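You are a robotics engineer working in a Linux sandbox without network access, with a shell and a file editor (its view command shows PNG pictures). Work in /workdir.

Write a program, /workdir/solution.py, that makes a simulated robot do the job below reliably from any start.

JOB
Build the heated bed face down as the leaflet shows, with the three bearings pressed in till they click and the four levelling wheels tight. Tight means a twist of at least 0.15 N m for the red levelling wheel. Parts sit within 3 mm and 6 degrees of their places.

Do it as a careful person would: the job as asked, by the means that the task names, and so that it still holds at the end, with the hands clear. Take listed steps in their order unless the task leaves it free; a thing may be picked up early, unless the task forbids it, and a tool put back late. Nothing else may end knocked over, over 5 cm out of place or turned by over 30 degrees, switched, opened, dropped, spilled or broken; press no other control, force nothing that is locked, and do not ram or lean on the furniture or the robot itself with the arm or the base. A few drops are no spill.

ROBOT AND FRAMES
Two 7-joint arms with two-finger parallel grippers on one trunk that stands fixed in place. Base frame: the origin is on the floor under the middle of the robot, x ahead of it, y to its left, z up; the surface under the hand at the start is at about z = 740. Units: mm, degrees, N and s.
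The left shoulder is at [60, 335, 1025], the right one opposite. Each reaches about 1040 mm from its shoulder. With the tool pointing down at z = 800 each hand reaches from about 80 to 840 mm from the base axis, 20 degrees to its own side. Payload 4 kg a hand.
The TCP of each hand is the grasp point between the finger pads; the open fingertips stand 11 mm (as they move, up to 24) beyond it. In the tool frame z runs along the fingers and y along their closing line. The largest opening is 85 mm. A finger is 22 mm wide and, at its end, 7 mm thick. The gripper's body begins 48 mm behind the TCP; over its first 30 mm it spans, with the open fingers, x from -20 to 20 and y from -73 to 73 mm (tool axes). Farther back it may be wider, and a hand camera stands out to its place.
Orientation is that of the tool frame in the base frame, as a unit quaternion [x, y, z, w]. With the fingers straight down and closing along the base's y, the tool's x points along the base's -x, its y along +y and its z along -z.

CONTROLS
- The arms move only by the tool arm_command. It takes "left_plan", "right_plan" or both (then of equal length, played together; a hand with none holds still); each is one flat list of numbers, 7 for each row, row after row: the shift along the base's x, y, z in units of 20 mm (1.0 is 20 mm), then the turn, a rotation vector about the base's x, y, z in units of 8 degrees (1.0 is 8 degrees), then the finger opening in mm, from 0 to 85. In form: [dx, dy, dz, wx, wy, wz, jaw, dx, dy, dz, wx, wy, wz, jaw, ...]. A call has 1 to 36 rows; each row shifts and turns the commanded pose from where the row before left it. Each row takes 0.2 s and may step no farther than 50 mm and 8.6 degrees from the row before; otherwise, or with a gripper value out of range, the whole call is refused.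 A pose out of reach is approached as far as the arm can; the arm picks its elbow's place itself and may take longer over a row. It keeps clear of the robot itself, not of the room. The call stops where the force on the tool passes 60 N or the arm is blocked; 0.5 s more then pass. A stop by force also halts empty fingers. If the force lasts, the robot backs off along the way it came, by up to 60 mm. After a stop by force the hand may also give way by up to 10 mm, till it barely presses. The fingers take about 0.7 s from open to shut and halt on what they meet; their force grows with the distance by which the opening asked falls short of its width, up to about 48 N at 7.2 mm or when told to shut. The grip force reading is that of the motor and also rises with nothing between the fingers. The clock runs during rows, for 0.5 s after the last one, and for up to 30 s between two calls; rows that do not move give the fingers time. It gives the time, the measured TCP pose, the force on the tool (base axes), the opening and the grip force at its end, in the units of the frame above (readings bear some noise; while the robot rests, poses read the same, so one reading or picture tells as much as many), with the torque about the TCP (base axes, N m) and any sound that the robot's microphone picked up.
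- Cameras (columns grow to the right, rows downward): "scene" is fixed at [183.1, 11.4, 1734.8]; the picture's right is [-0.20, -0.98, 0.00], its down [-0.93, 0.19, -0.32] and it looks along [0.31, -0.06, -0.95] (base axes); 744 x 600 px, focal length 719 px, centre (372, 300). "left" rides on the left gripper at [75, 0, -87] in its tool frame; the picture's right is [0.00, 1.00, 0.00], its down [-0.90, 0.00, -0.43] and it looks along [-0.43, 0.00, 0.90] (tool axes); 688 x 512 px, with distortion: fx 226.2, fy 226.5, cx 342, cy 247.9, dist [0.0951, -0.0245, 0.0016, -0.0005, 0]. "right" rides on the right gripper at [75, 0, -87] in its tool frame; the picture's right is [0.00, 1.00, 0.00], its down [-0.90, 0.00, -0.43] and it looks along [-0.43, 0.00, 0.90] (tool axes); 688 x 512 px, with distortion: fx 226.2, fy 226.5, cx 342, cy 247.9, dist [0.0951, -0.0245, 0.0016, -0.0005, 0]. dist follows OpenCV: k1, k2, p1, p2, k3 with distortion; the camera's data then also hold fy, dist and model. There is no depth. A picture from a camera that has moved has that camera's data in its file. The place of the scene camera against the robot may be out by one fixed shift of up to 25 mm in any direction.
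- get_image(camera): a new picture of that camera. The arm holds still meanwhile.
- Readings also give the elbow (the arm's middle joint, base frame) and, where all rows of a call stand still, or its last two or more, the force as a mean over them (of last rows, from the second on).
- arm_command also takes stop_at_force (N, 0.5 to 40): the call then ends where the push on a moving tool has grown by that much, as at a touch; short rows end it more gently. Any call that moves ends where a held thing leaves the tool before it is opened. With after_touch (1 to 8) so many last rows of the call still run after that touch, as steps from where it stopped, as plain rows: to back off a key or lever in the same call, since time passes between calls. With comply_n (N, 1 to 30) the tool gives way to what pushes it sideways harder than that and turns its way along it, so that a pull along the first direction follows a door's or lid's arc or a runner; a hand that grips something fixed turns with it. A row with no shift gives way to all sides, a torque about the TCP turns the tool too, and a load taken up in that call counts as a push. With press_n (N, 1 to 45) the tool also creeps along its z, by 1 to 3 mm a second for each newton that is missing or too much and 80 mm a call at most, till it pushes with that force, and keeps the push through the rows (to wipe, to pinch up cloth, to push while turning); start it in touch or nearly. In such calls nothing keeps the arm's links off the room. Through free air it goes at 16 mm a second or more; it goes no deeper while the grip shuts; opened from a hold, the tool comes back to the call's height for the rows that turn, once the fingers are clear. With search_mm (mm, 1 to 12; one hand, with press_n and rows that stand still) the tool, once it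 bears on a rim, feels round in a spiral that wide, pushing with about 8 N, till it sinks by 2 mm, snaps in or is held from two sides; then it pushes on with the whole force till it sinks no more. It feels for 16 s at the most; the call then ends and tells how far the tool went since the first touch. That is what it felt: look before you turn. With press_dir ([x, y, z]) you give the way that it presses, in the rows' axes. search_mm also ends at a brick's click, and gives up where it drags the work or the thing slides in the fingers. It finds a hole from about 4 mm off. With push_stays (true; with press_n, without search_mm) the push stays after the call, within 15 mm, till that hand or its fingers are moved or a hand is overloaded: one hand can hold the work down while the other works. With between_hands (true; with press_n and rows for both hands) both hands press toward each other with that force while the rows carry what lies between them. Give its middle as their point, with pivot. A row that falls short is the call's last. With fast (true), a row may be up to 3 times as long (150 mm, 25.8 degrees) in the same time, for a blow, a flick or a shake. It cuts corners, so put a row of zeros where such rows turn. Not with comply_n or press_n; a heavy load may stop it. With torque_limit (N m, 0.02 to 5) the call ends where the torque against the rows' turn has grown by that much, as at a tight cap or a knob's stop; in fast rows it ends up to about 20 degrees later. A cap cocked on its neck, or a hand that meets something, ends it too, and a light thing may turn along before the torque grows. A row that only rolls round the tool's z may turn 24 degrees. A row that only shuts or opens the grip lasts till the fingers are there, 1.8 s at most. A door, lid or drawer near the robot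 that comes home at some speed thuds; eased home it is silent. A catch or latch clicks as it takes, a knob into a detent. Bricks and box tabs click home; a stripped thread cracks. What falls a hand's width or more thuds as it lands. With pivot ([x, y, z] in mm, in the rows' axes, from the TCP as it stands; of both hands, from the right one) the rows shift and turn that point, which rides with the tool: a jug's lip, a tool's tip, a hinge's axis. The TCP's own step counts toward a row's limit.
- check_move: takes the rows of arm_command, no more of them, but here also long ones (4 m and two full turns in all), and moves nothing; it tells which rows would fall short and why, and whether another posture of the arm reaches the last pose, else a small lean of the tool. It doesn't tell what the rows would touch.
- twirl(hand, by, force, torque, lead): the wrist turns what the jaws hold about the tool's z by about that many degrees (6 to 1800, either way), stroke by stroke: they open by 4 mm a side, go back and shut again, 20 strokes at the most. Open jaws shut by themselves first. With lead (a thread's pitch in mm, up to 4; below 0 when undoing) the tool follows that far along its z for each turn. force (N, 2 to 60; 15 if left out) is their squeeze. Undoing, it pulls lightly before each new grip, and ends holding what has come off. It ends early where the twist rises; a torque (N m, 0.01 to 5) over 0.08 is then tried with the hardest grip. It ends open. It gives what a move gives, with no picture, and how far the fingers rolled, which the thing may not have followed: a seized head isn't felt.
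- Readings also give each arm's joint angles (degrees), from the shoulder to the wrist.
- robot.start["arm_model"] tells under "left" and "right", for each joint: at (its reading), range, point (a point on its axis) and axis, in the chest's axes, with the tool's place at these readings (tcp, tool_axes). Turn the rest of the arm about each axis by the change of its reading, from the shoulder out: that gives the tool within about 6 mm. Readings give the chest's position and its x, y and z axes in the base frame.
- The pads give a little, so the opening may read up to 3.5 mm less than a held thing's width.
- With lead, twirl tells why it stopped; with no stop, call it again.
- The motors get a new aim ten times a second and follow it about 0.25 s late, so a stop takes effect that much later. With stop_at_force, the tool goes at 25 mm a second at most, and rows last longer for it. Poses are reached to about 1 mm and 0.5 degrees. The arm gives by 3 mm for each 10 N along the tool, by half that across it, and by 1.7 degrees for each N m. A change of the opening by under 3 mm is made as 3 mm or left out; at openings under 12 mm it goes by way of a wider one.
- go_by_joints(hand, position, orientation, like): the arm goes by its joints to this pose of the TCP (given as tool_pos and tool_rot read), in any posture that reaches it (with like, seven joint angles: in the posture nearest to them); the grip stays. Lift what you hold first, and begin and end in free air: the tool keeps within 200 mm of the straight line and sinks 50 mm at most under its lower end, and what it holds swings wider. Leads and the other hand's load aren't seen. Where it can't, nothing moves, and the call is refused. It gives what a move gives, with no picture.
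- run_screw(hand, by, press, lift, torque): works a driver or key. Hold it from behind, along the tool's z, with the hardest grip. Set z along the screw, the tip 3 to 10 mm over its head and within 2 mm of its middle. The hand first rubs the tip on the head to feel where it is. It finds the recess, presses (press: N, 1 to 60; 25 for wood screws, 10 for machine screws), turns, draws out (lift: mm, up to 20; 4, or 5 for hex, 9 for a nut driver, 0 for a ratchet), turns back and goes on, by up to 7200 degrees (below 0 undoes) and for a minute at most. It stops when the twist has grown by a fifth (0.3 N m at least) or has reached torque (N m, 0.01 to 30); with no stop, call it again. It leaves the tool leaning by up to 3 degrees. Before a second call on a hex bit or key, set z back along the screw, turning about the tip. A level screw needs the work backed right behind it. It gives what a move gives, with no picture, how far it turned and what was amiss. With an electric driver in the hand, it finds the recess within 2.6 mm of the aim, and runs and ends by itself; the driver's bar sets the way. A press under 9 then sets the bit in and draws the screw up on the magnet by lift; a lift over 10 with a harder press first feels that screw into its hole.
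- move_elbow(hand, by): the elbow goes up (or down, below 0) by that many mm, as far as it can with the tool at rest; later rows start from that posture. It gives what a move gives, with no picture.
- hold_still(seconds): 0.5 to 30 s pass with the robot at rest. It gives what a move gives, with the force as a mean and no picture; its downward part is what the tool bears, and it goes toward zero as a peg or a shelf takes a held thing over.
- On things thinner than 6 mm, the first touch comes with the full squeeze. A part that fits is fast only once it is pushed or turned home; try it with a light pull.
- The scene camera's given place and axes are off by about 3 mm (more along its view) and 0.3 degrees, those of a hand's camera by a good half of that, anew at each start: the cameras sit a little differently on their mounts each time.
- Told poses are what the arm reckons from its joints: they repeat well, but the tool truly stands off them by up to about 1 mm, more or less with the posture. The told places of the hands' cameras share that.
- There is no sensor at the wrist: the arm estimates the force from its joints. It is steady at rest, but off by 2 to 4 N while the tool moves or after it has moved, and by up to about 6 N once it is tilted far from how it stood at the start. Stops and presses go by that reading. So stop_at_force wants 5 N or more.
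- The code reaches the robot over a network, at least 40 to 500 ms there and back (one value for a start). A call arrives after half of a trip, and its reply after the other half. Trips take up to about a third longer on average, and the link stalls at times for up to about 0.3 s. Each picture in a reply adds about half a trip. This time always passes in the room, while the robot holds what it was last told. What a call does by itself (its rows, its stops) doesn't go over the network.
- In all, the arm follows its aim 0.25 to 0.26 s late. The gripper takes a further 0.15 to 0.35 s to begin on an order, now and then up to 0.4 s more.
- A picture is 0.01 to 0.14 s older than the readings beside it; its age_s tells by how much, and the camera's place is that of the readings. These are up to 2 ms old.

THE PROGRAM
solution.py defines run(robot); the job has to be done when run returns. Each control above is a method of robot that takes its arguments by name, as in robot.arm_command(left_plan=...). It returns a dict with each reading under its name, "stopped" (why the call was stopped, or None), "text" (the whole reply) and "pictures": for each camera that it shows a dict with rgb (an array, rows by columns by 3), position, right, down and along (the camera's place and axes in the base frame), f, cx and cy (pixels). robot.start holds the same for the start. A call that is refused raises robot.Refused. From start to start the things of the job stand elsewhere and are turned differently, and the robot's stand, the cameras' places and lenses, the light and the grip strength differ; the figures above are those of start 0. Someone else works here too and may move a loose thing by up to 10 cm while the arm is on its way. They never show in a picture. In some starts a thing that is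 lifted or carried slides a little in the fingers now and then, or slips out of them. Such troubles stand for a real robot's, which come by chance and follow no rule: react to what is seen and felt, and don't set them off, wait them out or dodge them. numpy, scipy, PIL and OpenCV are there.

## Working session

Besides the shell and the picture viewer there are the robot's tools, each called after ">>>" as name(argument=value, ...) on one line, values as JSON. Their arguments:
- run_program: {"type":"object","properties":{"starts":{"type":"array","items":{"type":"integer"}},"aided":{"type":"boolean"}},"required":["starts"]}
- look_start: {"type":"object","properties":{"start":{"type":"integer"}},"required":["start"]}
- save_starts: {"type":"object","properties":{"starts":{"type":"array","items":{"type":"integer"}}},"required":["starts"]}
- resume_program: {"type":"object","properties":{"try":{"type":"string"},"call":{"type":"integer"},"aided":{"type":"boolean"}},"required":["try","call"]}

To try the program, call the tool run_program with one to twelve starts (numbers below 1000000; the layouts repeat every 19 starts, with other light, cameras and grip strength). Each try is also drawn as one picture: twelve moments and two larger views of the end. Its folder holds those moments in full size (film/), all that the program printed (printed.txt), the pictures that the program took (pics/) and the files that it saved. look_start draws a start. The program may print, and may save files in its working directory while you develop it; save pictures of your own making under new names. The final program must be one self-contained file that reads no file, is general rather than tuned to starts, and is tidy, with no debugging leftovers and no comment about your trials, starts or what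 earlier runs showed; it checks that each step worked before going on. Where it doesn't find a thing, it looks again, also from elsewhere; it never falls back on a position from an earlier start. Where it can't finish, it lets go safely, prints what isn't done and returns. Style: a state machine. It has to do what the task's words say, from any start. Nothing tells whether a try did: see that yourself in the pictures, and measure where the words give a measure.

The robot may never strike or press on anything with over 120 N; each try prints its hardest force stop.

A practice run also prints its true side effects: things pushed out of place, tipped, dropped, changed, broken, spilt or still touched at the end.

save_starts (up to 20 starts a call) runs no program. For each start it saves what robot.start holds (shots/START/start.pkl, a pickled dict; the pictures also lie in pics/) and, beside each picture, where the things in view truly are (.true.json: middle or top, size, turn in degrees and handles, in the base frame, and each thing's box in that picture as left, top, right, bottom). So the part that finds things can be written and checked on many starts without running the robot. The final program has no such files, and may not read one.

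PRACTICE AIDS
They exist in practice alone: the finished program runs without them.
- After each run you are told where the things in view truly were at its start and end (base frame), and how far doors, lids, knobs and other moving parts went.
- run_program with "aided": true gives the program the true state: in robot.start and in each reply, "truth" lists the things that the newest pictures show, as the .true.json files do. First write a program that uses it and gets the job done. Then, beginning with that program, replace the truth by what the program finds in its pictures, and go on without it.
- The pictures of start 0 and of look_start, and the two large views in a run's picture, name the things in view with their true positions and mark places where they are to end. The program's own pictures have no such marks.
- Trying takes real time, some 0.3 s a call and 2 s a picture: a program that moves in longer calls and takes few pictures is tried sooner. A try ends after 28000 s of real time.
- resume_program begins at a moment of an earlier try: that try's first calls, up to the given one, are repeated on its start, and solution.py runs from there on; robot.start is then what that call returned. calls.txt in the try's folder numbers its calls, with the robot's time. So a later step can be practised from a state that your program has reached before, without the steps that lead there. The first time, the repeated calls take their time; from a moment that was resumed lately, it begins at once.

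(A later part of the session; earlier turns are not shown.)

>>> run_program(starts=[3,9,4,7,8,10,11,12], aided=true)

```text
start 3: the program ran to its end; ended at 1115 s after 611 calls; force stops 0; side effects: none; picture: runs/019_start3/film.png
truly, at the start (base frame, mm): heated bed plate middle [656.0, 79.0, 759.0], turned 161.0 degrees; cork pad middle [663.0, -148.0, 745.0], turned -93.0 degrees; cork pad middle [729.0, -214.0, 745.0], turned -97.0 degrees; cable bracket middle [423.0, 4.0, 748.0], turned 162.0 degrees; short spacer middle [732.0, -46.0, 747.0], turned -4.0 degrees; long spacer middle [627.0, -86.0, 749.0], turned -53.0 degrees; long spacer middle [437.0, -109.0, 749.0], turned 166.0 degrees; long spacer middle [498.0, -208.0, 749.0], turned 63.0 degrees; bed carriage middle [662.0, 307.0, 751.0], turned 33.0 degrees; red levelling wheel middle [633.0, -301.0, 747.0], turned -131.0 degrees; red levelling wheel middle [553.0, -62.0, 747.0], turned -52.0 degrees; red levelling wheel middle [473.0, 101.0, 747.0], turned -150.0 degrees; red levelling wheel middle [399.0, -158.0, 747.0], turned -89.0 degrees; linear bearing middle [448.0, 292.0, 752.0], turned -91.0 degrees; linear bearing middle [448.0, 242.0, 752.0], turned -91.0 degrees; linear bearing middle [447.0, 192.0, 752.0], turned -91.0 degrees
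truly, at the end (base frame, mm): heated bed plate middle [595.0, 57.0, 759.0], turned 156.0 degrees; cork pad middle [569.0, 70.0, 748.0], turned 156.0 degrees; cork pad middle [622.0, 46.0, 748.0], turned 156.0 degrees; cable bracket middle [619.0, -40.0, 749.0], turned 157.0 degrees; short spacer middle [626.0, -25.0, 754.0], turned -118.0 degrees; long spacer middle [513.0, 26.0, 752.0], turned -136.0 degrees; long spacer middle [678.0, 88.0, 752.0], turned 127.0 degrees; bed carriage middle [595.0, 58.0, 772.0], turned 156.0 degrees; red levelling wheel middle [564.0, 139.0, 772.0], turned 11.0 degrees; red levelling wheel middle [626.0, -25.0, 772.0], turned 134.0 degrees; red levelling wheel middle [677.0, 88.0, 772.0], turned -61.0 degrees; red levelling wheel middle [513.0, 26.0, 772.0], turned -120.0 degrees; linear bearing middle [606.0, 25.0, 775.0], turned -24.0 degrees; linear bearing middle [606.0, 82.0, 775.0], turned 155.0 degrees; linear bearing middle [564.0, 44.0, 775.0], turned -24.0 degrees; cross screwdriver middle [604.0, 467.0, 841.0], turned 0.0 degrees
The heated bed is built.

start 9: the program ran to its end; ended at 1111 s after 676 calls; force stops 0; side effects: none; picture: runs/019_start9/film.png
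truly, at the start (base frame, mm): heated bed plate middle [650.0, 68.0, 759.0], turned -92.0 degrees; cork pad middle [750.0, -87.0, 745.0], turned -180.0 degrees; cork pad middle [839.0, -227.0, 745.0], turned 102.0 degrees; cable bracket middle [440.0, 247.0, 748.0], turned 96.0 degrees; short spacer middle [782.0, 5.0, 747.0], turned -156.0 degrees; long spacer middle [421.0, -208.0, 749.0], turned 28.0 degrees; long spacer middle [516.0, 59.0, 749.0], turned 14.0 degrees; long spacer middle [500.0, -142.0, 749.0], turned 147.0 degrees; bed carriage middle [667.0, 271.0, 751.0], turned 13.0 degrees; red levelling wheel middle [642.0, -237.0, 747.0], turned 133.0 degrees; red levelling wheel middle [468.0, -71.0, 747.0], turned -44.0 degrees; red levelling wheel middle [656.0, -88.0, 747.0], turned -42.0 degrees; red levelling wheel middle [460.0, 56.0, 747.0], turned -26.0 degrees; linear bearing middle [529.0, 348.0, 752.0], turned -91.0 degrees; linear bearing middle [528.0, 298.0, 752.0], turned -91.0 degrees; linear bearing middle [528.0, 248.0, 752.0], turned -91.0 degrees
truly, at the end (base frame, mm): heated bed plate middle [608.0, 46.0, 759.0], turned -97.0 degrees; cork pad middle [604.0, 16.0, 748.0], turned 83.0 degrees; cork pad middle [611.0, 76.0, 748.0], turned -98.0 degrees; cable bracket middle [694.0, 97.0, 749.0], turned -97.0 degrees; long spacer middle [662.0, -23.0, 752.0], turned 109.0 degrees; long spacer middle [539.0, -7.0, 752.0], turned 97.0 degrees; bed carriage middle [608.0, 46.0, 772.0], turned -97.0 degrees; red levelling wheel middle [662.0, -23.0, 772.0], turned 148.0 degrees; red levelling wheel middle [677.0, 100.0, 772.0], turned 130.0 degrees; red levelling wheel middle [539.0, -7.0, 773.0], turned -145.0 degrees; red levelling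 wheel middle [554.0, 116.0, 772.0], turned -89.0 degrees; linear bearing middle [631.0, 20.0, 775.0], turned 83.0 degrees; linear bearing middle [636.0, 65.0, 775.0], turned 83.0 degrees; linear bearing middle [582.0, 49.0, 775.0], turned 83.0 degrees; lane divider middle [550.0, -404.0, 773.0], turned -90.0 degrees; lane divider middle [550.0, -368.0, 773.0], turned -90.0 degrees
The heated bed is built.

start 4: the program ran to its end; ended at 1235 s after 698 calls; force stops 0; side effects: none; picture: runs/019_start4/film.png
truly, at the start (base frame, mm): heated bed plate middle [585.0, -94.0, 759.0], turned -156.0 degrees; cork pad middle [416.0, 16.0, 745.0], turned 83.0 degrees; cork pad middle [743.0, -308.0, 745.0], turned 40.0 degrees; cable bracket middle [528.0, 78.0, 748.0], turned 177.0 degrees; short spacer middle [605.0, 46.0, 747.0], turned 85.0 degrees; long spacer middle [423.0, -212.0, 749.0], turned -8.0 degrees; long spacer middle [376.0, -232.0, 749.0], turned -104.0 degrees; long spacer middle [644.0, 89.0, 749.0], turned -95.0 degrees; bed carriage middle [665.0, 207.0, 751.0], turned -177.0 degrees; red levelling wheel middle [524.0, -251.0, 747.0], turned 159.0 degrees; red levelling wheel middle [433.0, -271.0, 747.0], turned -90.0 degrees; red levelling wheel middle [619.0, -363.0, 747.0], turned -126.0 degrees; red levelling wheel middle [535.0, -342.0, 747.0], turned 87.0 degrees; linear bearing middle [427.0, 242.0, 752.0], turned -79.0 degrees; linear bearing middle [436.0, 192.0, 752.0], turned -79.0 degrees; linear bearing middle [445.0, 143.0, 752.0], turned -79.0 degrees
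truly, at the end (base frame, mm): heated bed plate middle [590.0, -93.0, 759.0], turned -156.0 degrees; cork pad middle [563.0, -103.0, 748.0], turned 24.0 degrees; cork pad middle [617.0, -81.0, 748.0], turned 24.0 degrees; cable bracket middle [679.0, -140.0, 749.0], turned -156.0 degrees; short spacer middle [672.0, -125.0, 754.0], turned 47.0 degrees; long spacer middle [558.0, -175.0, 752.0], turned 15.0 degrees; long spacer middle [621.0, -12.0, 752.0], turned 127.0 degrees; long spacer middle [508.0, -62.0, 752.0], turned 34.0 degrees; bed carriage middle [590.0, -92.0, 772.0], turned -156.0 degrees; red levelling wheel middle [558.0, -175.0, 772.0], turned 89.0 degrees; red levelling wheel middle [671.0, -125.0, 772.0], turned -99.0 degrees; red levelling wheel middle [621.0, -11.0, 772.0], turned 5.0 degrees; red levelling wheel middle [508.0, -61.0, 773.0], turned -20.0 degrees; linear bearing middle [579.0, -125.0, 775.0], turned 24.0 degrees; linear bearing middle [579.0, -68.0, 775.0], turned -156.0 degrees; linear bearing middle [621.0, -107.0, 775.0], turned 24.0 degrees
Setback: the cork pad does not find its seat
Setback: the levelling wheel slipped out of the fingers
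The heated bed is built.

start 7: the program ran to its end; ended at 738 s after 331 calls; force stops 0; side effects: none; picture: runs/019_start7/film.png
truly, at the start (base frame, mm): heated bed plate middle [595.0, 43.0, 759.0], turned -96.0 degrees; cork pad middle [733.0, -90.0, 745.0], turned -108.0 degrees; cork pad middle [790.0, -240.0, 745.0], turned -70.0 degrees; cable bracket middle [750.0, 67.0, 748.0], turned -31.0 degrees; short spacer middle [493.0, -95.0, 747.0], turned -98.0 degrees; long spacer middle [421.0, 11.0, 749.0], turned -78.0 degrees; long spacer middle [413.0, 169.0, 749.0], turned -151.0 degrees; long spacer middle [560.0, -96.0, 749.0], turned -105.0 degrees; bed carriage middle [601.0, 242.0, 751.0], turned -165.0 degrees; red levelling wheel middle [590.0, -154.0, 747.0], turned 173.0 degrees; red levelling wheel middle [581.0, -307.0, 747.0], turned 92.0 degrees; red levelling wheel middle [411.0, -286.0, 747.0], turned 6.0 degrees; red levelling wheel middle [447.0, -205.0, 747.0], turned -46.0 degrees; linear bearing middle [466.0, 305.0, 752.0], turned -88.0 degrees; linear bearing middle [467.0, 255.0, 752.0], turned -88.0 degrees; linear bearing middle [469.0, 205.0, 752.0], turned -88.0 degrees
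truly, at the end (base frame, mm): heated bed plate middle [595.0, 43.0, 759.0], turned -96.0 degrees; cork pad middle [598.0, 73.0, 748.0], turned -96.0 degrees; cork pad middle [592.0, 14.0, 748.0], turned -96.0 degrees; cable bracket middle [679.0, 96.0, 749.0], turned -96.0 degrees; short spacer middle [493.0, -95.0, 747.0], turned -98.0 degrees; long spacer middle [527.0, -11.0, 752.0], turned -10.0 degrees; long spacer middle [450.0, 106.0, 747.0], turned 133.0 degrees; long spacer middle [540.0, 112.0, 752.0], turned 38.0 degrees; bed carriage middle [601.0, 242.0, 751.0], turned -165.0 degrees; red levelling wheel middle [590.0, -154.0, 747.0], turned 173.0 degrees; red levelling wheel middle [581.0, -307.0, 747.0], turned 92.0 degrees; red levelling wheel middle [411.0, -286.0, 747.0], turned 6.0 degrees; red levelling wheel middle [447.0, -205.0, 747.0], turned -46.0 degrees; linear bearing middle [466.0, 305.0, 752.0], turned -88.0 degrees; linear bearing middle [467.0, 255.0, 752.0], turned -88.0 degrees; linear bearing middle [469.0, 205.0, 752.0], turned -88.0 degrees
Setback: the long spacer slipped out of the fingers
Setback: not found: long spacer
Setback: not found: long spacer
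Setback: not found: long spacer
Setback: not found: long spacer
Setback: not found: long spacer
Setback: the long spacer is not where it was
Setback: the long spacer is not where it was
Setback: the long spacer is not where it was
Not done: a long spacer is not fitted; a short spacer is not fitted; a carriage is not fitted; a bearing is not fitted; a bearing is not fitted; a bearing is not fitted; a levelling wheel is not fitted; a levelling wheel is not fitted; a levelling wheel is not fitted; a levelling wheel is not fitted; a wheel is not tight; a wheel is not tight; a wheel is not tight; a wheel is not tight

start 8: the program ran to its end; ended at 1041 s after 664 calls; force stops 0; side effects: none; picture: runs/019_start8/film.png
truly, at the start (base frame, mm): heated bed plate middle [607.0, 149.0, 759.0], turned 94.0 degrees; cork pad middle [377.0, -107.0, 745.0], turned -1.0 degrees; cork pad middle [550.0, -20.0, 745.0], turned 85.0 degrees; cable bracket middle [680.0, 17.0, 748.0], turned -73.0 degrees; short spacer middle [375.0, 296.0, 747.0], turned 28.0 degrees; long spacer middle [728.0, -90.0, 749.0], turned -121.0 degrees; long spacer middle [560.0, -226.0, 749.0], turned 87.0 degrees; long spacer middle [494.0, -127.0, 749.0], turned 90.0 degrees; bed carriage middle [639.0, 376.0, 751.0], turned -163.0 degrees; red levelling wheel middle [595.0, -97.0, 747.0], turned -27.0 degrees; red levelling wheel middle [461.0, 97.0, 747.0], turned -113.0 degrees; red levelling wheel middle [491.0, -184.0, 747.0], turned 106.0 degrees; red levelling wheel middle [453.0, -48.0, 747.0], turned 32.0 degrees; linear bearing middle [488.0, 361.0, 752.0], turned -89.0 degrees; linear bearing middle [489.0, 311.0, 752.0], turned -89.0 degrees; linear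 bearing middle [491.0, 261.0, 752.0], turned -89.0 degrees
truly, at the end (base frame, mm): heated bed plate middle [576.0, 112.0, 759.0], turned 93.0 degrees; cork pad middle [577.0, 83.0, 748.0], turned -87.0 degrees; cork pad middle [574.0, 143.0, 748.0], turned 93.0 degrees; cable bracket middle [500.0, 46.0, 749.0], turned 93.0 degrees; short spacer middle [516.0, 47.0, 754.0], turned 26.0 degrees; long spacer middle [641.0, 53.0, 752.0], turned -162.0 degrees; long spacer middle [512.0, 171.0, 752.0], turned -45.0 degrees; bed carriage middle [577.0, 112.0, 772.0], turned 93.0 degrees; red levelling wheel middle [517.0, 47.0, 772.0], turned 4.0 degrees; red levelling wheel middle [511.0, 171.0, 772.0], turned -60.0 degrees; red levelling wheel middle [641.0, 53.0, 772.0], turned 121.0 degrees; red levelling wheel middle [635.0, 177.0, 773.0], turned -105.0 degrees; linear bearing middle [550.0, 134.0, 775.0], turned -87.0 degrees; linear bearing middle [552.0, 88.0, 775.0], turned -87.0 degrees; linear bearing middle [603.0, 113.0, 775.0], turned -87.0 degrees; lane divider middle [500.0, -354.0, 773.0], turned -90.0 degrees
Setback: the cork pad does not find its seat
The heated bed is built.

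start 10: the program ran to its end; ended at 162 s after 81 calls; force stops 0; side effects: pb pad0 is still touched; picture: runs/019_start10/film.png
truly, at the start (base frame, mm): heated bed plate middle [640.0, 72.0, 759.0], turned 90.0 degrees; cork pad middle [780.0, 64.0, 745.0], turned -22.0 degrees; cork pad middle [502.0, -61.0, 745.0], turned 97.0 degrees; cable bracket middle [675.0, -61.0, 748.0], turned 125.0 degrees; short spacer middle [611.0, -44.0, 747.0], turned 101.0 degrees; long spacer middle [505.0, 162.0, 749.0], turned 167.0 degrees; long spacer middle [463.0, 6.0, 749.0], turned 20.0 degrees; long spacer middle [693.0, -131.0, 749.0], turned -152.0 degrees; bed carriage middle [675.0, 265.0, 751.0], turned -179.0 degrees; red levelling wheel middle [481.0, -167.0, 747.0], turned -68.0 degrees; red levelling wheel middle [602.0, -183.0, 747.0], turned -79.0 degrees; red levelling wheel middle [497.0, 76.0, 747.0], turned 25.0 degrees; red levelling wheel middle [772.0, -269.0, 747.0], turned -173.0 degrees; linear bearing middle [444.0, 334.0, 752.0], turned -57.0 degrees; linear bearing middle [471.0, 292.0, 752.0], turned -57.0 degrees; linear bearing middle [498.0, 250.0, 752.0], turned -57.0 degrees
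truly, at the end (base frame, mm): heated bed plate middle [595.0, 56.0, 759.0], turned 85.0 degrees; cork pad middle [401.0, -422.0, 1035.0], turned 60.0 degrees; cork pad middle [593.0, 26.0, 748.0], turned 85.0 degrees; cable bracket middle [675.0, -61.0, 748.0], turned 125.0 degrees; short spacer middle [611.0, -44.0, 747.0], turned 101.0 degrees; long spacer middle [505.0, 162.0, 749.0], turned 167.0 degrees; long spacer middle [463.0, 6.0, 749.0], turned 20.0 degrees; long spacer middle [693.0, -131.0, 749.0], turned -152.0 degrees; bed carriage middle [675.0, 265.0, 751.0], turned -179.0 degrees; red levelling wheel middle [481.0, -167.0, 747.0], turned -68.0 degrees; red levelling wheel middle [602.0, -183.0, 747.0], turned -79.0 degrees; red levelling wheel middle [548.0, -130.0, 747.0], turned 24.0 degrees; red levelling wheel middle [772.0, -269.0, 747.0], turned -173.0 degrees; linear bearing middle [444.0, 334.0, 752.0], turned -57.0 degrees; linear bearing middle [471.0, 292.0, 752.0], turned -57.0 degrees; linear bearing middle [498.0, 250.0, 752.0], turned -57.0 degrees
Setback: there is no free spot on the mat
Setback: there is no free spot on the mat
Setback: there is no free spot on the mat
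Setback: there is no free spot on the mat
Setback: there is no free spot on the mat
Setback: there is no free spot on the mat
Setback: there is no free spot on the mat
Setback: there is no free spot on the mat
While withdrawing: there is no free spot on the mat
Not done: a cork pad is not fitted; a cable bracket is not fitted; a long spacer is not fitted; a long spacer is not fitted; a long spacer is not fitted; a short spacer is not fitted; a carriage is not fitted; a bearing is not fitted; a bearing is not fitted; a bearing is not fitted; a levelling wheel is not fitted; a levelling wheel is not fitted; a levelling wheel is not fitted; a levelling wheel is not fitted; a wheel is not tight; a wheel is not tight; a wheel is not tight; a wheel is not tight

start 11: the program ran to its end; ended at 943 s after 548 calls; force stops 0; side effects: none; picture: runs/019_start11/film.png
truly, at the start (base frame, mm): heated bed plate middle [592.0, 19.0, 759.0], turned -86.0 degrees; cork pad middle [527.0, -139.0, 745.0], turned 27.0 degrees; cork pad middle [709.0, -271.0, 745.0], turned 119.0 degrees; cable bracket middle [391.0, 181.0, 748.0], turned -93.0 degrees; short spacer middle [384.0, 28.0, 747.0], turned 127.0 degrees; long spacer middle [481.0, -39.0, 749.0], turned -92.0 degrees; long spacer middle [422.0, -164.0, 749.0], turned 70.0 degrees; long spacer middle [374.0, -230.0, 749.0], turned 137.0 degrees; bed carriage middle [609.0, 222.0, 751.0], turned -122.0 degrees; red levelling wheel middle [831.0, -196.0, 747.0], turned 134.0 degrees; red levelling wheel middle [413.0, -37.0, 747.0], turned 138.0 degrees; red levelling wheel middle [711.0, -125.0, 747.0], turned 24.0 degrees; red levelling wheel middle [445.0, -280.0, 747.0], turned 12.0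 degrees; linear bearing middle [471.0, 294.0, 752.0], turned -88.0 degrees; linear bearing middle [472.0, 244.0, 752.0], turned -88.0 degrees; linear bearing middle [473.0, 194.0, 752.0], turned -88.0 degrees
truly, at the end (base frame, mm): heated bed plate middle [590.0, 19.0, 759.0], turned -87.0 degrees; cork pad middle [592.0, -11.0, 748.0], turned 94.0 degrees; cork pad middle [588.0, 50.0, 748.0], turned -86.0 degrees; cable bracket middle [665.0, 85.0, 749.0], turned -87.0 degrees; short spacer middle [648.0, 84.0, 754.0], turned -61.0 degrees; long spacer middle [656.0, -39.0, 752.0], turned -106.0 degrees; long spacer middle [531.0, -47.0, 752.0], turned 88.0 degrees; long spacer middle [524.0, 77.0, 752.0], turned 78.0 degrees; bed carriage middle [590.0, 19.0, 772.0], turned -86.0 degrees; red levelling wheel middle [532.0, -47.0, 773.0], turned 60.0 degrees; red levelling wheel middle [648.0, 85.0, 772.0], turned -33.0 degrees; red levelling wheel middle [524.0, 77.0, 772.0], turned 136.0 degrees; red levelling wheel middle [656.0, -39.0, 772.0], turned 37.0 degrees; linear bearing middle [618.0, -3.0, 775.0], turned -87.0 degrees; linear bearing middle [615.0, 43.0, 775.0], turned 93.0 degrees; linear bearing middle [564.0, 17.0, 775.0], turned -86.0 degrees
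Setback: the fingers did not close on the cork pad
The heated bed is built.

start 12: the program ran to its end; ended at 1368 s after 728 calls; force stops 0; side effects: none; picture: runs/019_start12/film.png
truly, at the start (base frame, mm): heated bed plate middle [625.0, 204.0, 759.0], turned -119.0 degrees; cork pad middle [697.0, -6.0, 745.0], turned -178.0 degrees; cork pad middle [716.0, -185.0, 745.0], turned -141.0 degrees; cable bracket middle [619.0, -46.0, 748.0], turned -51.0 degrees; short spacer middle [395.0, -63.0, 747.0], turned -118.0 degrees; long spacer middle [621.0, 22.0, 749.0], turned -157.0 degrees; long spacer middle [388.0, -148.0, 749.0], turned -85.0 degrees; long spacer middle [523.0, -90.0, 749.0], turned -115.0 degrees; bed carriage middle [592.0, 423.0, 751.0], turned -92.0 degrees; red levelling wheel middle [399.0, 136.0, 747.0], turned -41.0 degrees; red levelling wheel middle [578.0, -126.0, 747.0], turned 167.0 degrees; red levelling wheel middle [455.0, -156.0, 747.0], turned -129.0 degrees; red levelling wheel middle [403.0, 42.0, 747.0], turned 173.0 degrees; linear bearing middle [426.0, 333.0, 752.0], turned -103.0 degrees; linear bearing middle [414.0, 284.0, 752.0], turned -103.0 degrees; linear bearing middle [403.0, 235.0, 752.0], turned -103.0 degrees
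truly, at the end (base frame, mm): heated bed plate middle [532.0, 111.0, 759.0], turned -108.0 degrees; cork pad middle [523.0, 82.0, 748.0], turned -107.0 degrees; cork pad middle [541.0, 139.0, 748.0], turned 72.0 degrees; cable bracket middle [626.0, 146.0, 749.0], turned -107.0 degrees; long spacer middle [455.0, 70.0, 752.0], turned -115.0 degrees; long spacer middle [573.0, 32.0, 752.0], turned -11.0 degrees; bed carriage middle [532.0, 111.0, 772.0], turned -108.0 degrees; red levelling wheel middle [573.0, 33.0, 772.0], turned 71.0 degrees; red levelling wheel middle [492.0, 189.0, 772.0], turned 17.0 degrees; red levelling wheel middle [454.0, 71.0, 773.0], turned 177.0 degrees; red levelling wheel middle [610.0, 151.0, 772.0], turned -37.0 degrees; linear bearing middle [564.0, 125.0, 775.0], turned 72.0 degrees; linear bearing middle [550.0, 81.0, 775.0], turned 73.0 degrees; linear bearing middle [507.0, 119.0, 775.0], turned -108.0 degrees; lane divider middle [500.0, -354.0, 773.0], turned -90.0 degrees; cross screwdriver middle [604.0, 567.0, 841.0], turned 0.0 degrees
Setback: the cork pad does not find its seat
Setback: the fingers met something over the cork pad
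The heated bed is built.
```

```bash
cd /workdir/runs; cut -c1-260 019_start10/dbg.txt | grep -v look | head -90
```

```text
== start call 0 t=0
== survey call 2 t=4.7
STOCK [] [('bearing tray', [469.0, 291.0]), ('bearing', [496.0, 249.0]), ('bearing', [469.0, 291.0]), ('bearing', [441.0, 333.0]), ('carriage', [674.0, 266.0]), ('cork pad', [505.0, -61.0]), ('cork pad', [779.0, 65.0]), ('cable bracket', [690.0, -52.0]), ('lon
== make_room call 11 t=19.1
ROOM [639.27  72.74 740.  ] [590.  60. 740.] ['levelling wheel']
PICK levelling wheel right [495.66  76.25 740.  ] grasp 300 0 0 0
  found levelling wheel [496.79  75.05 740.  ] shift [ 1.14 -1.2   0.  ] yaw -0.0
PUT DOWN levelling wheel [ 549.63 -130.38  764.76] -60.00096226032662
  down [ 0.09 -0.15  0.3 ]
== make_room call 23 t=51.2
ROOM [639.27  72.74 740.  ] [590.  60. 740.] []
DRAG right [-62.  62.   0.] [577.02  10.99 772.82] -120.0 to [590.  60. 740.]
  plate [639.06  71.96 741.1 ] moved [-0.21 -0.78  1.1 ] yaw 89.74 -0.03 sup 1.00 397 [0.05 0.03 0.09 0.05]
  plate [589.37  57.68 740.86] moved [-0.54 -1.98  0.86] yaw 90.65 0.91 sup 0.22 88 [0.1  0.1  0.23 0.13]
  plate [594.73  55.49 741.03] moved [ 4.81 -4.18  1.03] yaw 84.73 -5.01 sup 1.00 401 [0.05 0.03 0.09 0.05]
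  plate [594.73  55.49 741.03] moved [ 4.81 -4.18  1.03] yaw 84.73 -5.01 sup 1.00 401 [0.05 0.03 0.09 0.05]
  plate [594.73  55.49 741.03] moved [ 4.81 -4.18  1.03] yaw 84.73 -5.01 sup 1.00 401 [0.05 0.03 0.09 0.05]
  plate [594.73  55.49 741.03] moved [ 4.81 -4.18  1.03] yaw 84.73 -5.01 sup 1.00 401 [0.05 0.03 0.09 0.05]
== make_room call 32 t=65.3
ROOM [594.73  55.49 740.  ] [594.73  55.49 740.  ] []
== calibrate_cameras call 32 t=65.3
  plate [596.84  54.51 741.21] moved [ 2.11 -0.98  1.21] yaw 84.68 -0.05 sup 0.99 476 [0.05 0.04 0.1  0.05]
  plate [595.29  54.18 741.31] moved [-1.55 -0.33  1.31] yaw 84.68 -0.00 sup 0.99 475 [0.05 0.03 0.09 0.05]
  plate [594.23  55.37 740.85] moved [-1.05  1.19  0.85] yaw 84.73 0.05 sup 1.00 451 [0.05 0.04 0.13 0.06]
  plate [595.54  57.09 741.36] moved [1.31 1.72 1.36] yaw 84.73 0.00 sup 1.00 439 [0.05 0.04 0.09 0.05]
  plate [597.09  56.56 741.22] moved [ 1.55 -0.53  1.22] yaw 84.65 -0.09 sup 1.00 487 [0.06 0.04 0.11 0.05]
MOUNT right [0.82 1.64 1.18 0.11 0.03 0.07] [595.84  55.52 740.  ] 84.61027618831154 0.9974326059050064
  plate [594.56  55.97 740.46] moved [-1.28  0.46  0.46] yaw 84.76 0.15 sup 1.00 428 [0.05 0.04 0.09 0.05]
  plate [594.22  55.53 740.62] moved [-0.34 -0.45  0.62] yaw 84.73 -0.03 sup 0.99 482 [0.05 0.04 0.1  0.05]
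  plate [595.    55.42 740.55] moved [ 0.79 -0.1   0.55] yaw 84.75 0.02 sup 1.00 451 [0.05 0.04 0.13 0.06]
  plate [595.44  55.48 740.49] moved [0.43 0.05 0.49] yaw 84.75 0.00 sup 1.00 445 [0.05 0.04 0.09 0.05]
  plate [594.99  55.78 740.71] moved [-0.45  0.31  0.71] yaw 84.75 -0.01 sup 1.00 486 [0.06 0.04 0.11 0.05]
MOUNT left [ 0.45 -0.4   0.62 -0.05 -0.22  0.18] [594.76  55.69 740.  ] 84.56770607023817 0.9986956521739131
== lay_pads call 54 t=110.2
PICK cork pad left [505.13 -60.8  740.  ] grasp 90 0 0 0
  stray cork pad [505.13 -60.8  740.  ] -> [435.09 -60.74 740.  ] 0.9625
  found cork pad [435.09 -60.74 740.  ] shift [-70.04   0.05   0.  ] yaw 97.2
MOVED cork pad
== empty_hands call 56 t=115.5
== lay_pads call 56 t=115.5
PICK cork pad left [435.09 -60.74 740.  ] grasp 90 0 0 0
  found cork pad [434.87 -60.87 740.  ] shift [-0.22 -0.12 -0.  ] yaw 97.1
  grip w 42.0 held [-0.18 -0.37 25.74] [ 0.28 -0.09 25.74] turn [0.   0.   0.18] sup 0.93
FIT cork pad [-30.   0.   3.] left
  load xy (array([0.1 , 0.07, 0.  ]), array([ 0.  ,  0.  , -0.07]), 0.97) (array([-0.26,  0.06,  0.69]), array([ 0.  ,  0.07, -0.06]), 0.98)
  plate [594.84  55.8  740.27] moved [0.09 0.11 0.27] yaw 84.55 -0.01 sup 0.98 237 [0.05 0.07 0.11 0.06]
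  probe [0. 0.] miss [-0.01 -0.31] [0.09 0.79] left 0.05 of 2.6 F [ 0.3 -2.4 -0.5]
  plate [595.01  55.49 739.89] moved [ 0.17 -0.3  -0.11] yaw 84.52 -0.03 sup 0.99 378 [0.04 0.05 0.11 0.04]
  check [ 0.74 -0.5  -0.  ] skew 0.4 sup 0.76 match 0.98
== lay_pads call 73 t=135.0
PICK cork pad right [779.24  64.99 740.  ] grasp 90 36 0 0
  found cork pad [780.21  64.19 740.  ] shift [ 0.97 -0.8   0.  ] yaw 157.7
SETBACK there is no free spot on the mat
== recover call 80 t=156.3
SETBACK there is no free spot on the mat
== recover call 80 t=156.3
SETBACK there is no free spot on the mat
== recover call 80 t=156.3
SETBACK there is no free spot on the mat
== recover call 80 t=156.3
SETBACK there is no free spot on the mat
== recover call 80 t=156.3
SETBACK there is no free spot on the mat
== recover call 80 t=156.3
SETBACK there is no free spot on the mat
== recover call 80 t=156.3
SETBACK there is no free spot on the mat
```

```bash
cd /workdir/runs; for s in 4 8 12 11; do echo "=== $s"; grep -n -E "SETBACK|MOVED" 019_start$s/dbg.txt; done; grep -v look 019_start4/dbg.txt | awk '/lay_pads/{f=1} f' | head -70 | cut -c1-220
```

```text
=== 4
124:SETBACK the cork pad does not find its seat
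341:SETBACK the levelling wheel slipped out of the fingers
=== 8
123:SETBACK the cork pad does not find its seat
=== 12
127:SETBACK the cork pad does not find its seat
155:SETBACK the fingers met something over the cork pad
=== 11
37:SETBACK the fingers did not close on the cork pad
== lay_pads call 34 t=85.9
PICK cork pad left [415.01  14.48 740.  ] grasp 90 0 0 0
  found cork pad [415.68  16.48 740.  ] shift [ 0.67  2.   -0.  ] yaw 83.1
  grip w 42.0 held [-0.07  0.08 25.8 ] [ 0.45  0.12 25.8 ] turn [ 0.   -0.   -0.03] sup 0.95
FIT cork pad [30.  0.  3.] left
  load xy (array([-0.02, -0.01,  0.  ]), array([-0.  , -0.  ,  0.01]), 0.98) (array([-0.32, -0.01,  0.56]), array([ 0.  , -0.25,  0.01]), 0.98)
  plate [584.5  -94.07 740.17] moved [-0.12 -0.05  0.17] yaw -155.66 0.05 sup 0.98 234 [0.06 0.06 0.12 0.06]
  probe [0. 0.] miss [-0.02 -0.33] [-0.02 -0.23] left 0.32 of 2.6 F [-0.7  0.5  0.6]
  plate [584.5  -93.75 739.59] moved [-0.    0.32 -0.41] yaw -155.72 -0.07 sup 1.00 373 [0.05 0.04 0.11 0.05]
  check [ 0.15  0.38 -0.  ] skew 0.2 sup 0.74 match 0.99
== lay_pads call 53 t=112.9
PICK cork pad right [ 743.02 -306.87  740.  ] grasp -90 0 0 0
  found cork pad [ 744.05 -308.85  740.  ] shift [ 1.03 -1.98 -0.  ] yaw 39.8
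  grip w 42.0 held [-0.15  0.4  26.67] [ 1.71  0.16 26.67] turn [ 0.    0.   -0.04] sup 0.99
FIT cork pad [-30.   0.   3.] right
  load xy (array([-0.02,  0.05,  0.  ]), array([ 0.  ,  0.  , -0.07]), 0.86) (array([-0.17,  0.06,  0.28]), array([ 0.07,  0.21, -0.09]), 0.83)
  plate [584.52 -93.1  739.94] moved [ 0.02  0.66 -0.06] yaw -155.69 0.03 sup 0.97 163 [0.08 0.06 0.17 0.06]
  probe [0. 0.] miss [0.14 0.05] [0.34 0.05] left 3.63 of 2.6 F [-0.9 -0.5  7.6]
  load xy (array([0.74, 0.08, 0.  ]), array([ 0.  ,  0.  , -0.07]), 0.86) (array([0.35, 0.12, 0.73]), array([ 0.06,  0.39, -0.11]), 0.89)
  plate [584.81 -93.04 739.96] moved [ 0.29  0.06 -0.04] yaw -155.71 -0.02 sup 0.98 169 [0.08 0.06 0.16 0.06]
  probe [0. 0.] miss [0.28 0.73] [0.58 0.13] left 1.90 of 2.6 F [3.9 1.6 4.6]
  load xy (array([0.71, 0.03, 0.  ]), array([-0.  ,  0.  , -0.04]), 0.87) (array([0.19, 0.06, 0.97]), array([-0.06, -0.1 , -0.06]), 0.9)
  plate [584.93 -93.14 740.03] moved [ 0.12 -0.1   0.03] yaw -155.73 -0.02 sup 0.98 169 [0.08 0.06 0.17 0.06]
  probe [0.8 0. ] miss [-0.21  1.46] [-0.31  1.16] left 1.95 of 2.6 F [ 2.8 -0.2  7. ]
  load xy (array([0.68, 0.08, 0.  ]), array([ 0.  , -0.  , -0.07]), 0.7) (array([-0.03,  0.07,  2.36]), array([-0.01,  0.81, -0.04]), 0.9)
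  plate [584.82 -93.32 739.88] moved [-0.1  -0.18 -0.12] yaw -155.73 0.00 sup 0.98 169 [0.08 0.06 0.17 0.06]
  probe [-0.8  0. ] miss [ 0.01 -0.66] [-0.19 -0.06] left 3.59 of 2.6 F [3.8 0.  7.7]
  load xy (array([0.51, 0.19, 0.  ]), array([-0.  , -0.  ,  0.12]), 0.6) (array([-0.22,  0.23,  2.72]), array([0.07, 1.04, 0.16]), 0.82)
  plate [584.75 -93.37 740.13] moved [-0.07 -0.05  0.13] yaw -155.69 0.04 sup 0.95 160 [0.08 0.06 0.17 0.06]
  probe [0.4  0.69] miss [-0.4   0.76] [-0.1   0.56] left 2.47 of 2.6 F [ 2.8 -1.   4.6]
  load xy (array([0.72, 0.04, 0.  ]), array([ 0.  ,  0.  , -0.02]), 0.85) (array([0.33, 0.02, 0.7 ]), array([-0.02,  0.66, -0.1 ]), 0.9)
  plate [584.87 -93.23 739.98] moved [ 0.12  0.15 -0.02] yaw -155.73 -0.04 sup 0.98 167 [0.08 0.06 0.18 0.06]
  probe [-0.4  -0.69] miss [0.91 0.22] [1.31 0.42] left 3.53 of 2.6 F [3.1 1.1 6.7]
  load xy (array([0.46, 0.08, 0.  ]), array([ 0.  ,  0.  , -0.06]), 0.82) (array([0.27, 0.07, 0.35]), array([-0.01,  0.2 , -0.04]), 0.83)
  plate [584.82 -93.05 739.88] moved [-0.06  0.18 -0.12] yaw -155.78 -0.05 sup 0.99 169 [0.08 0.06 0.17 0.06]
  probe [-0.4   0.69] miss [-0.41 -0.88] [-0.51  0.12] left 3.32 of 2.6 F [1.5 0.6 7.5]
  load xy (array([0.72, 0.07, 0.  ]), array([0., 0., 0.]), 0.78) (array([0.44, 0.01, 0.35]), array([ 0.06,  0.57, -0.12]), 0.83)
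  plate [585.01 -93.42 740.17] moved [ 0.19 -0.36  0.17] yaw -155.70 0.08 sup 0.99 170 [0.08 0.06 0.17 0.06]
  probe [ 0.4  -0.69] miss [0.33 0.65] [0.43 0.95] left 3.23 of 2.6 F [ 0.7 -0.4  5.3]
  load xy (array([0.72, 0.09, 0.  ]), array([ 0.  ,  0.  , -0.05]), 0.9) (array([0.38, 0.12, 0.61]), array([-0.13,  0.72, -0.08]), 0.97)
  plate [584.69 -93.3  739.92] moved [-0.32  0.12 -0.08] yaw -155.73 -0.03 sup 0.99 171 [0.08 0.06 0.16 0.06]
  probe [1.6 0. ] miss [-0.76  1.44] [0.14 0.84] left 2.06 of 2.6 F [ 2.9 -1.3  4.2]
  load xy (array([0.56, 0.03, 0.  ]), array([ 0.  ,  0.  , -0.14]), 0.65) (array([0.04, 0.04, 2.07]), array([-0.09,  1.16, -0.13]), 0.89)
  plate [584.78 -93.27 739.9 ] moved [ 0.09  0.02 -0.1 ] yaw -155.71 0.01 sup 0.99 169 [0.07 0.06 0.16 0.06]
  #116 t=194.3 arm_command {'stop_at_force': 6} r [612.7, -83.0, 773.5] F [1.7, -1.7, 2.1] T [0.21, 0.22, -0.03] w 42.0 | stopped in row 5 (right hand): the force on the tool changed by as much as was asked; the commande
  probe [-1.6  0. ] miss [ 0.85 -1.29] [ 1.05 -1.19] left 4.18 of 2.6 F [ 1.7 -1.7  2.1]
  load xy (array([1.  , 0.05, 0.  ]), array([-0.  ,  0.  , -0.04]), 0.67) (array([-0.  ,  0.07,  1.87]), array([ 0.06,  0.8 , -0.08]), 0.88)
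  plate [584.71 -93.41 739.92] moved [-0.07 -0.14 -0.08] yaw -155.73 -0.01 sup 0.96 162 [0.08 0.06 0.17 0.06]
  probe [1.13 1.13] miss [-1.07  0.25] [-0.37  1.05] left 1.75 of 2.6 F [-0.7  0.4  7.7]
  load xy (array([0.59, 0.06, 0.  ]), array([ 0.  ,  0.  , -0.07]), 0.71) (array([0.07, 0.05, 1.68]), array([-0.03,  0.7 , -0.06]), 0.91)
  plate [584.26 -93.62 739.95] moved [-0.45 -0.2  -0.05] yaw -155.77 -0.04 sup 0.99 171 [0.08 0.06 0.17 0.06]
  #127 t=205.8 arm_command {'stop_at_force': 6} r [613.0, -82.6, 773.5] F [1.8, 0.4, 3.2] T [-0.15, 0.26, -0.08] w 42.0 | stopped in row 5 (right hand): the force on the tool changed by as much as was asked; the commande
  probe [-1.13 -1.13] miss [ 1.56 -0.84] [ 1.86 -0.44] left 4.10 of 2.6 F [1.8 0.4 3.2]
  load xy (array([1.53, 0.08, 0.  ]), array([-0.  ,  0.  , -0.08]), 0.73) (array([0.65, 0.11, 1.29]), array([-0.01,  0.67, -0.1 ]), 0.81)
  plate [584.32 -93.3  740.  ] moved [0.06 0.32 0.  ] yaw -155.74 0.03 sup 0.96 164 [0.08 0.06 0.17 0.06]
  #133 t=211.9 arm_command {'stop_at_force': 6} r [609.4, -81.9, 774.0] F [2.0, 0.5, 5.2] T [-0.19, 0.21, -0.08] w 42.0 | stopped in row 5 (right hand): the force on the tool changed by as much as was asked; the commande
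  probe [0.  1.6] miss [-1.2  -0.55] [-1.8  -0.05] left 4.54 of 2.6 F [2.  0.5 5.2]
  load xy (array([0.63, 0.15, 0.  ]), array([ 0.  , -0.  ,  0.09]), 0.59) (array([-0.25,  0.23,  2.88]), array([0.01, 0.33, 0.2 ]), 0.87)
  plate [584.42 -93.47 739.95] moved [ 0.1  -0.17 -0.05] yaw -155.75 -0.01 sup 0.98 167 [0.08 0.06 0.17 0.06]
  #140 t=219.2 arm_command {'stop_at_force': 6} r [612.6, -81.6, 773.1] F [0.5, 1.0, 2.3] T [-0.2, 0.16, -0.02] w 42.0 | stopped in row 5 (right hand): the force on the tool changed by as much as was asked; the commanded
  probe [-0.  -1.6] miss [1.03 0.01] [1.33 0.41] left 3.69 of 2.6 F [0.5 1.  2.3]
  load xy (array([ 0.29,  0.13, -0.  ]), array([-0.  , -0.  , -0.05]), 0.87) (array([0.25, 0.12, 0.1 ]), array([-0.04, -0.24, -0.05]), 0.88)
  plate [584.78 -93.44 740.11] moved [0.36 0.03 0.11] yaw -155.65 0.10 sup 0.98 166 [0.08 0.06 0.16 0.06]
  #147 t=226.4 arm_command {'stop_at_force': 6} r [610.9, -82.7, 773.3] F [2.9, -0.4, 3.5] T [0.04, 0.44, -0.07] w 42.0 | stopped in row 5 (right hand): the force on the tool changed by as much as was asked; the commande
  probe [-1.13  1.13] miss [-1.03 -0.86] [-0.73 -0.76] left 3.74 of 2.6 F [ 2.9 -0.4  3.5]
  load xy (array([0.39, 0.12, 0.  ]), array([ 0. , -0. ,  0.1]), 0.84) (array([-0.12,  0.16,  1.08]), array([ 0.05, -0.54,  0.13]), 0.82)
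  plate [584.54 -93.31 740.03] moved [-0.24  0.13  0.03] yaw -155.71 -0.06 sup 0.99 167 [0.08 0.06 0.17 0.06]
  #154 t=233.9 arm_command {'stop_at_force': 6} r [612.0, -79.5, 771.3] F [2.2, -1.0, 2.0] T [0.08, 0.27, -0.09] w 42.0 | stopped in row 5 (right hand): the force on the tool changed by as much as was asked; the commande
  probe [ 1.13 -1.13] miss [0.39 2.47] [0.59 2.37] left 1.82 of 2.6 F [ 2.2 -1.   2. ]
SETBACK the cork pad does not find its seat
```

```bash
cd /workdir/dev; cat t7.py; cat lib.py | head -60; cat slides.py
```

```text
from lib import *
L=readlog('/workdir/runs/'+sys.argv[1]+'/log.pkl'); last=None
for i in range(int(sys.argv[2]),min(int(sys.argv[3]),len(L))):
    n,k,d=L[i]; T=d.get('truth') or []
    out=[(t['name'].split()[-1],t['centre'],t['yaw'],t['tilt']) for t in T if any(w in t['name'] for w in sys.argv[4:])]
    if out and (last is None or len(out)!=len(last) or any(np.abs(np.subtract(a[1],b[1])).max()>1.1 or abs(wrap(a[2]-b[2]))>1.1 for a,b in zip(out,last))):
        h='left' if 'left_plan' in k or k.get('camera')=='left' else 'right'
        print(i,n[:3],h,d.get(h+'_tool_pos'),d.get(h+'_grip_width'),out); last=out
import glob,pickle,json,sys,os
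def dbg(*a): pass
for f in sorted(glob.glob('/workdir/dev/p[0-9]_*.py')): exec(compile(open(f).read(),f,'exec'),globals())
np.set_printoptions(precision=2,suppress=True,linewidth=200)
def readlog(path):
    out=[]
    with open(path,'rb') as f:
        while True:
            try: out.append(pickle.load(f))
            except EOFError: return out
def save(name,rgb): cv2.imwrite(name,np.ascontiguousarray(np.clip(rgb,0,255).astype(np.uint8)[:,:,::-1]))
def truth(i):
    T={}
    for c in ['scene','left','right']:
        for t in json.load(open(f'/workdir/shots/{i}/pics/000_{c}.true.json'))['things']:
            T[(t['name'],tuple(t['centre']))]=t
    return [T[k] for k in sorted(T)]
def tile(ims,n):
    h=max(i.shape[0] for i in ims); w=max(i.shape[1] for i in ims)
    ims=[np.pad(np.clip(i,0,255).astype(np.uint8),((0,h-i.shape[0]),(0,w-i.shape[1]),(0,0))) for i in ims]
    while len(ims)%n: ims.append(np.zeros_like(ims[0]))
    return np.vstack([np.hstack(ims[k:k+n]) for k in range(0,len(ims),n)])
class Run:
        s.L=readlog(path+'/log.pkl'); s.gains={h:white_balance(s.L[0][2]['pictures'][h]['rgb']) if h in s.L[0][2].get('pictures',{}) else np.ones(3) for h in ('left','right')}
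        s.mount={'left':np.zeros(6),'right':np.zeros(6)}
        if os.path.exists(path+'/state.pkl'):
            st=pickle.load(open(path+'/state.pkl','rb')); s.mount=st['mount']; s.gains=st['gains']
        s.pics=[i for i,(n,k,d) in enumerate(s.L) if n=='get_image']
    def view(s,i):
        n,k,d=s.L[i]; h=k['camera']; j=i
        while h+'_grip_width' not in s.L[j][2]: j-=1
        return View(d['pictures'][h],s.L[j][2][h+'_grip_width'],s.mount[h],s.gains[h])
    def truth(s,i,name): return [t for t in s.L[i][2]['truth'] if name in t['name']]
def overlay(v,shape,pose,size=None,zoom=4,gain=1.3,hidden=None):
    E=[(shape.marks,None)] if len(shape.marks) else []
    if shape.colour: E.append((outline(v,shape,pose),shape.colour))
    allp=v.project(pose(np.vstack([e[:,:3] for e,_ in E]))); c=(allp.min(0)+allp.max(0))/2
    if size is None: size=int((allp.max(0)-allp.min(0)).max()+16)
    zoom=zoom if zoom<20 else zoom/size
    o=np.round(c-size/2); M=np.array([[zoom,0,-o[0]*zoom],[0,zoom,-o[1]*zoom]])
    im=cv2.warpAffine(np.clip(v.rgb*gain,0,255),M,(int(size*zoom),)*2,flags=cv2.INTER_CUBIC)
    for e,col in E:
        seen,found,px,n=find_edges(v,carried(pose,e),1.5,col,hidden); q=v.project(pose(e[:,:3]))
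        for s_,f,p,qq in zip(seen,found,px,q):
            if s_: cv2.circle(im,tuple(np.round((qq-o)*zoom).astype(int).tolist()),1,(255,255,0) if f and np.linalg.norm(p-qq)<0.8 else (255,0,255),-1)
    return im
def rect(v,pose,z,x0,x1,y0,y1,s=10,grid=5,gain=1.3):
    xs=np.arange(x0,x1,1/s); ys=np.arange(y1,y0,-1/s); X,Y=np.meshgrid(xs,ys)
    px=v.project(pose(np.stack([X,Y,X*0+z],-1))).astype(np.float32)
    im=np.clip(cv2.remap(v.rgb,px[...,0],px[...,1],cv2.INTER_CUBIC)*gain,0,255)
    for x in np.arange(np.ceil(x0/grid)*grid,x1,grid):
        for y in np.arange(np.ceil(y0/grid)*grid,y1,grid):
            cv2.circle(im,(int(round((x-x0)*s)),int(round((y1-y)*s))),2 if x==0 or y==0 else 1,(255,0,0) if x==0 or y==0 else (255,255,0),-1)
    return im
def wire(v,solids,pose,c,size,zoom,gain=1.5):
    o=np.round(v.project(pose(c))-size/2); M=np.array([[zoom,0,-o[0]*zoom],[0,zoom,-o[1]*zoom]],float)
    im=cv2.warpAffine(np.clip(v.rgb*gain,0,255),M,(int(size*zoom),)*2,flags=cv2.INTER_CUBIC)
    for s in solids:
        q=np.round((v.project(pose(s))-o)*zoom).astype(int)
import sys,re,glob
for f in sorted(glob.glob('/workdir/runs/'+sys.argv[1]+'*/dbg.txt')):
    name=''
    for l in open(f):
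        if l.startswith('FIT'): name=l.strip()
        if 'load xy' in l:
            v=[float(x) for x in re.findall(r'-?\d+\.\d*(?:e-?\d+)?',l)]
            if abs(v[0])>0.45 or abs(v[1])>0.5 or v[6]<0.5 or abs(v[5])>1: print(f.split('/')[-2],name,v)
```

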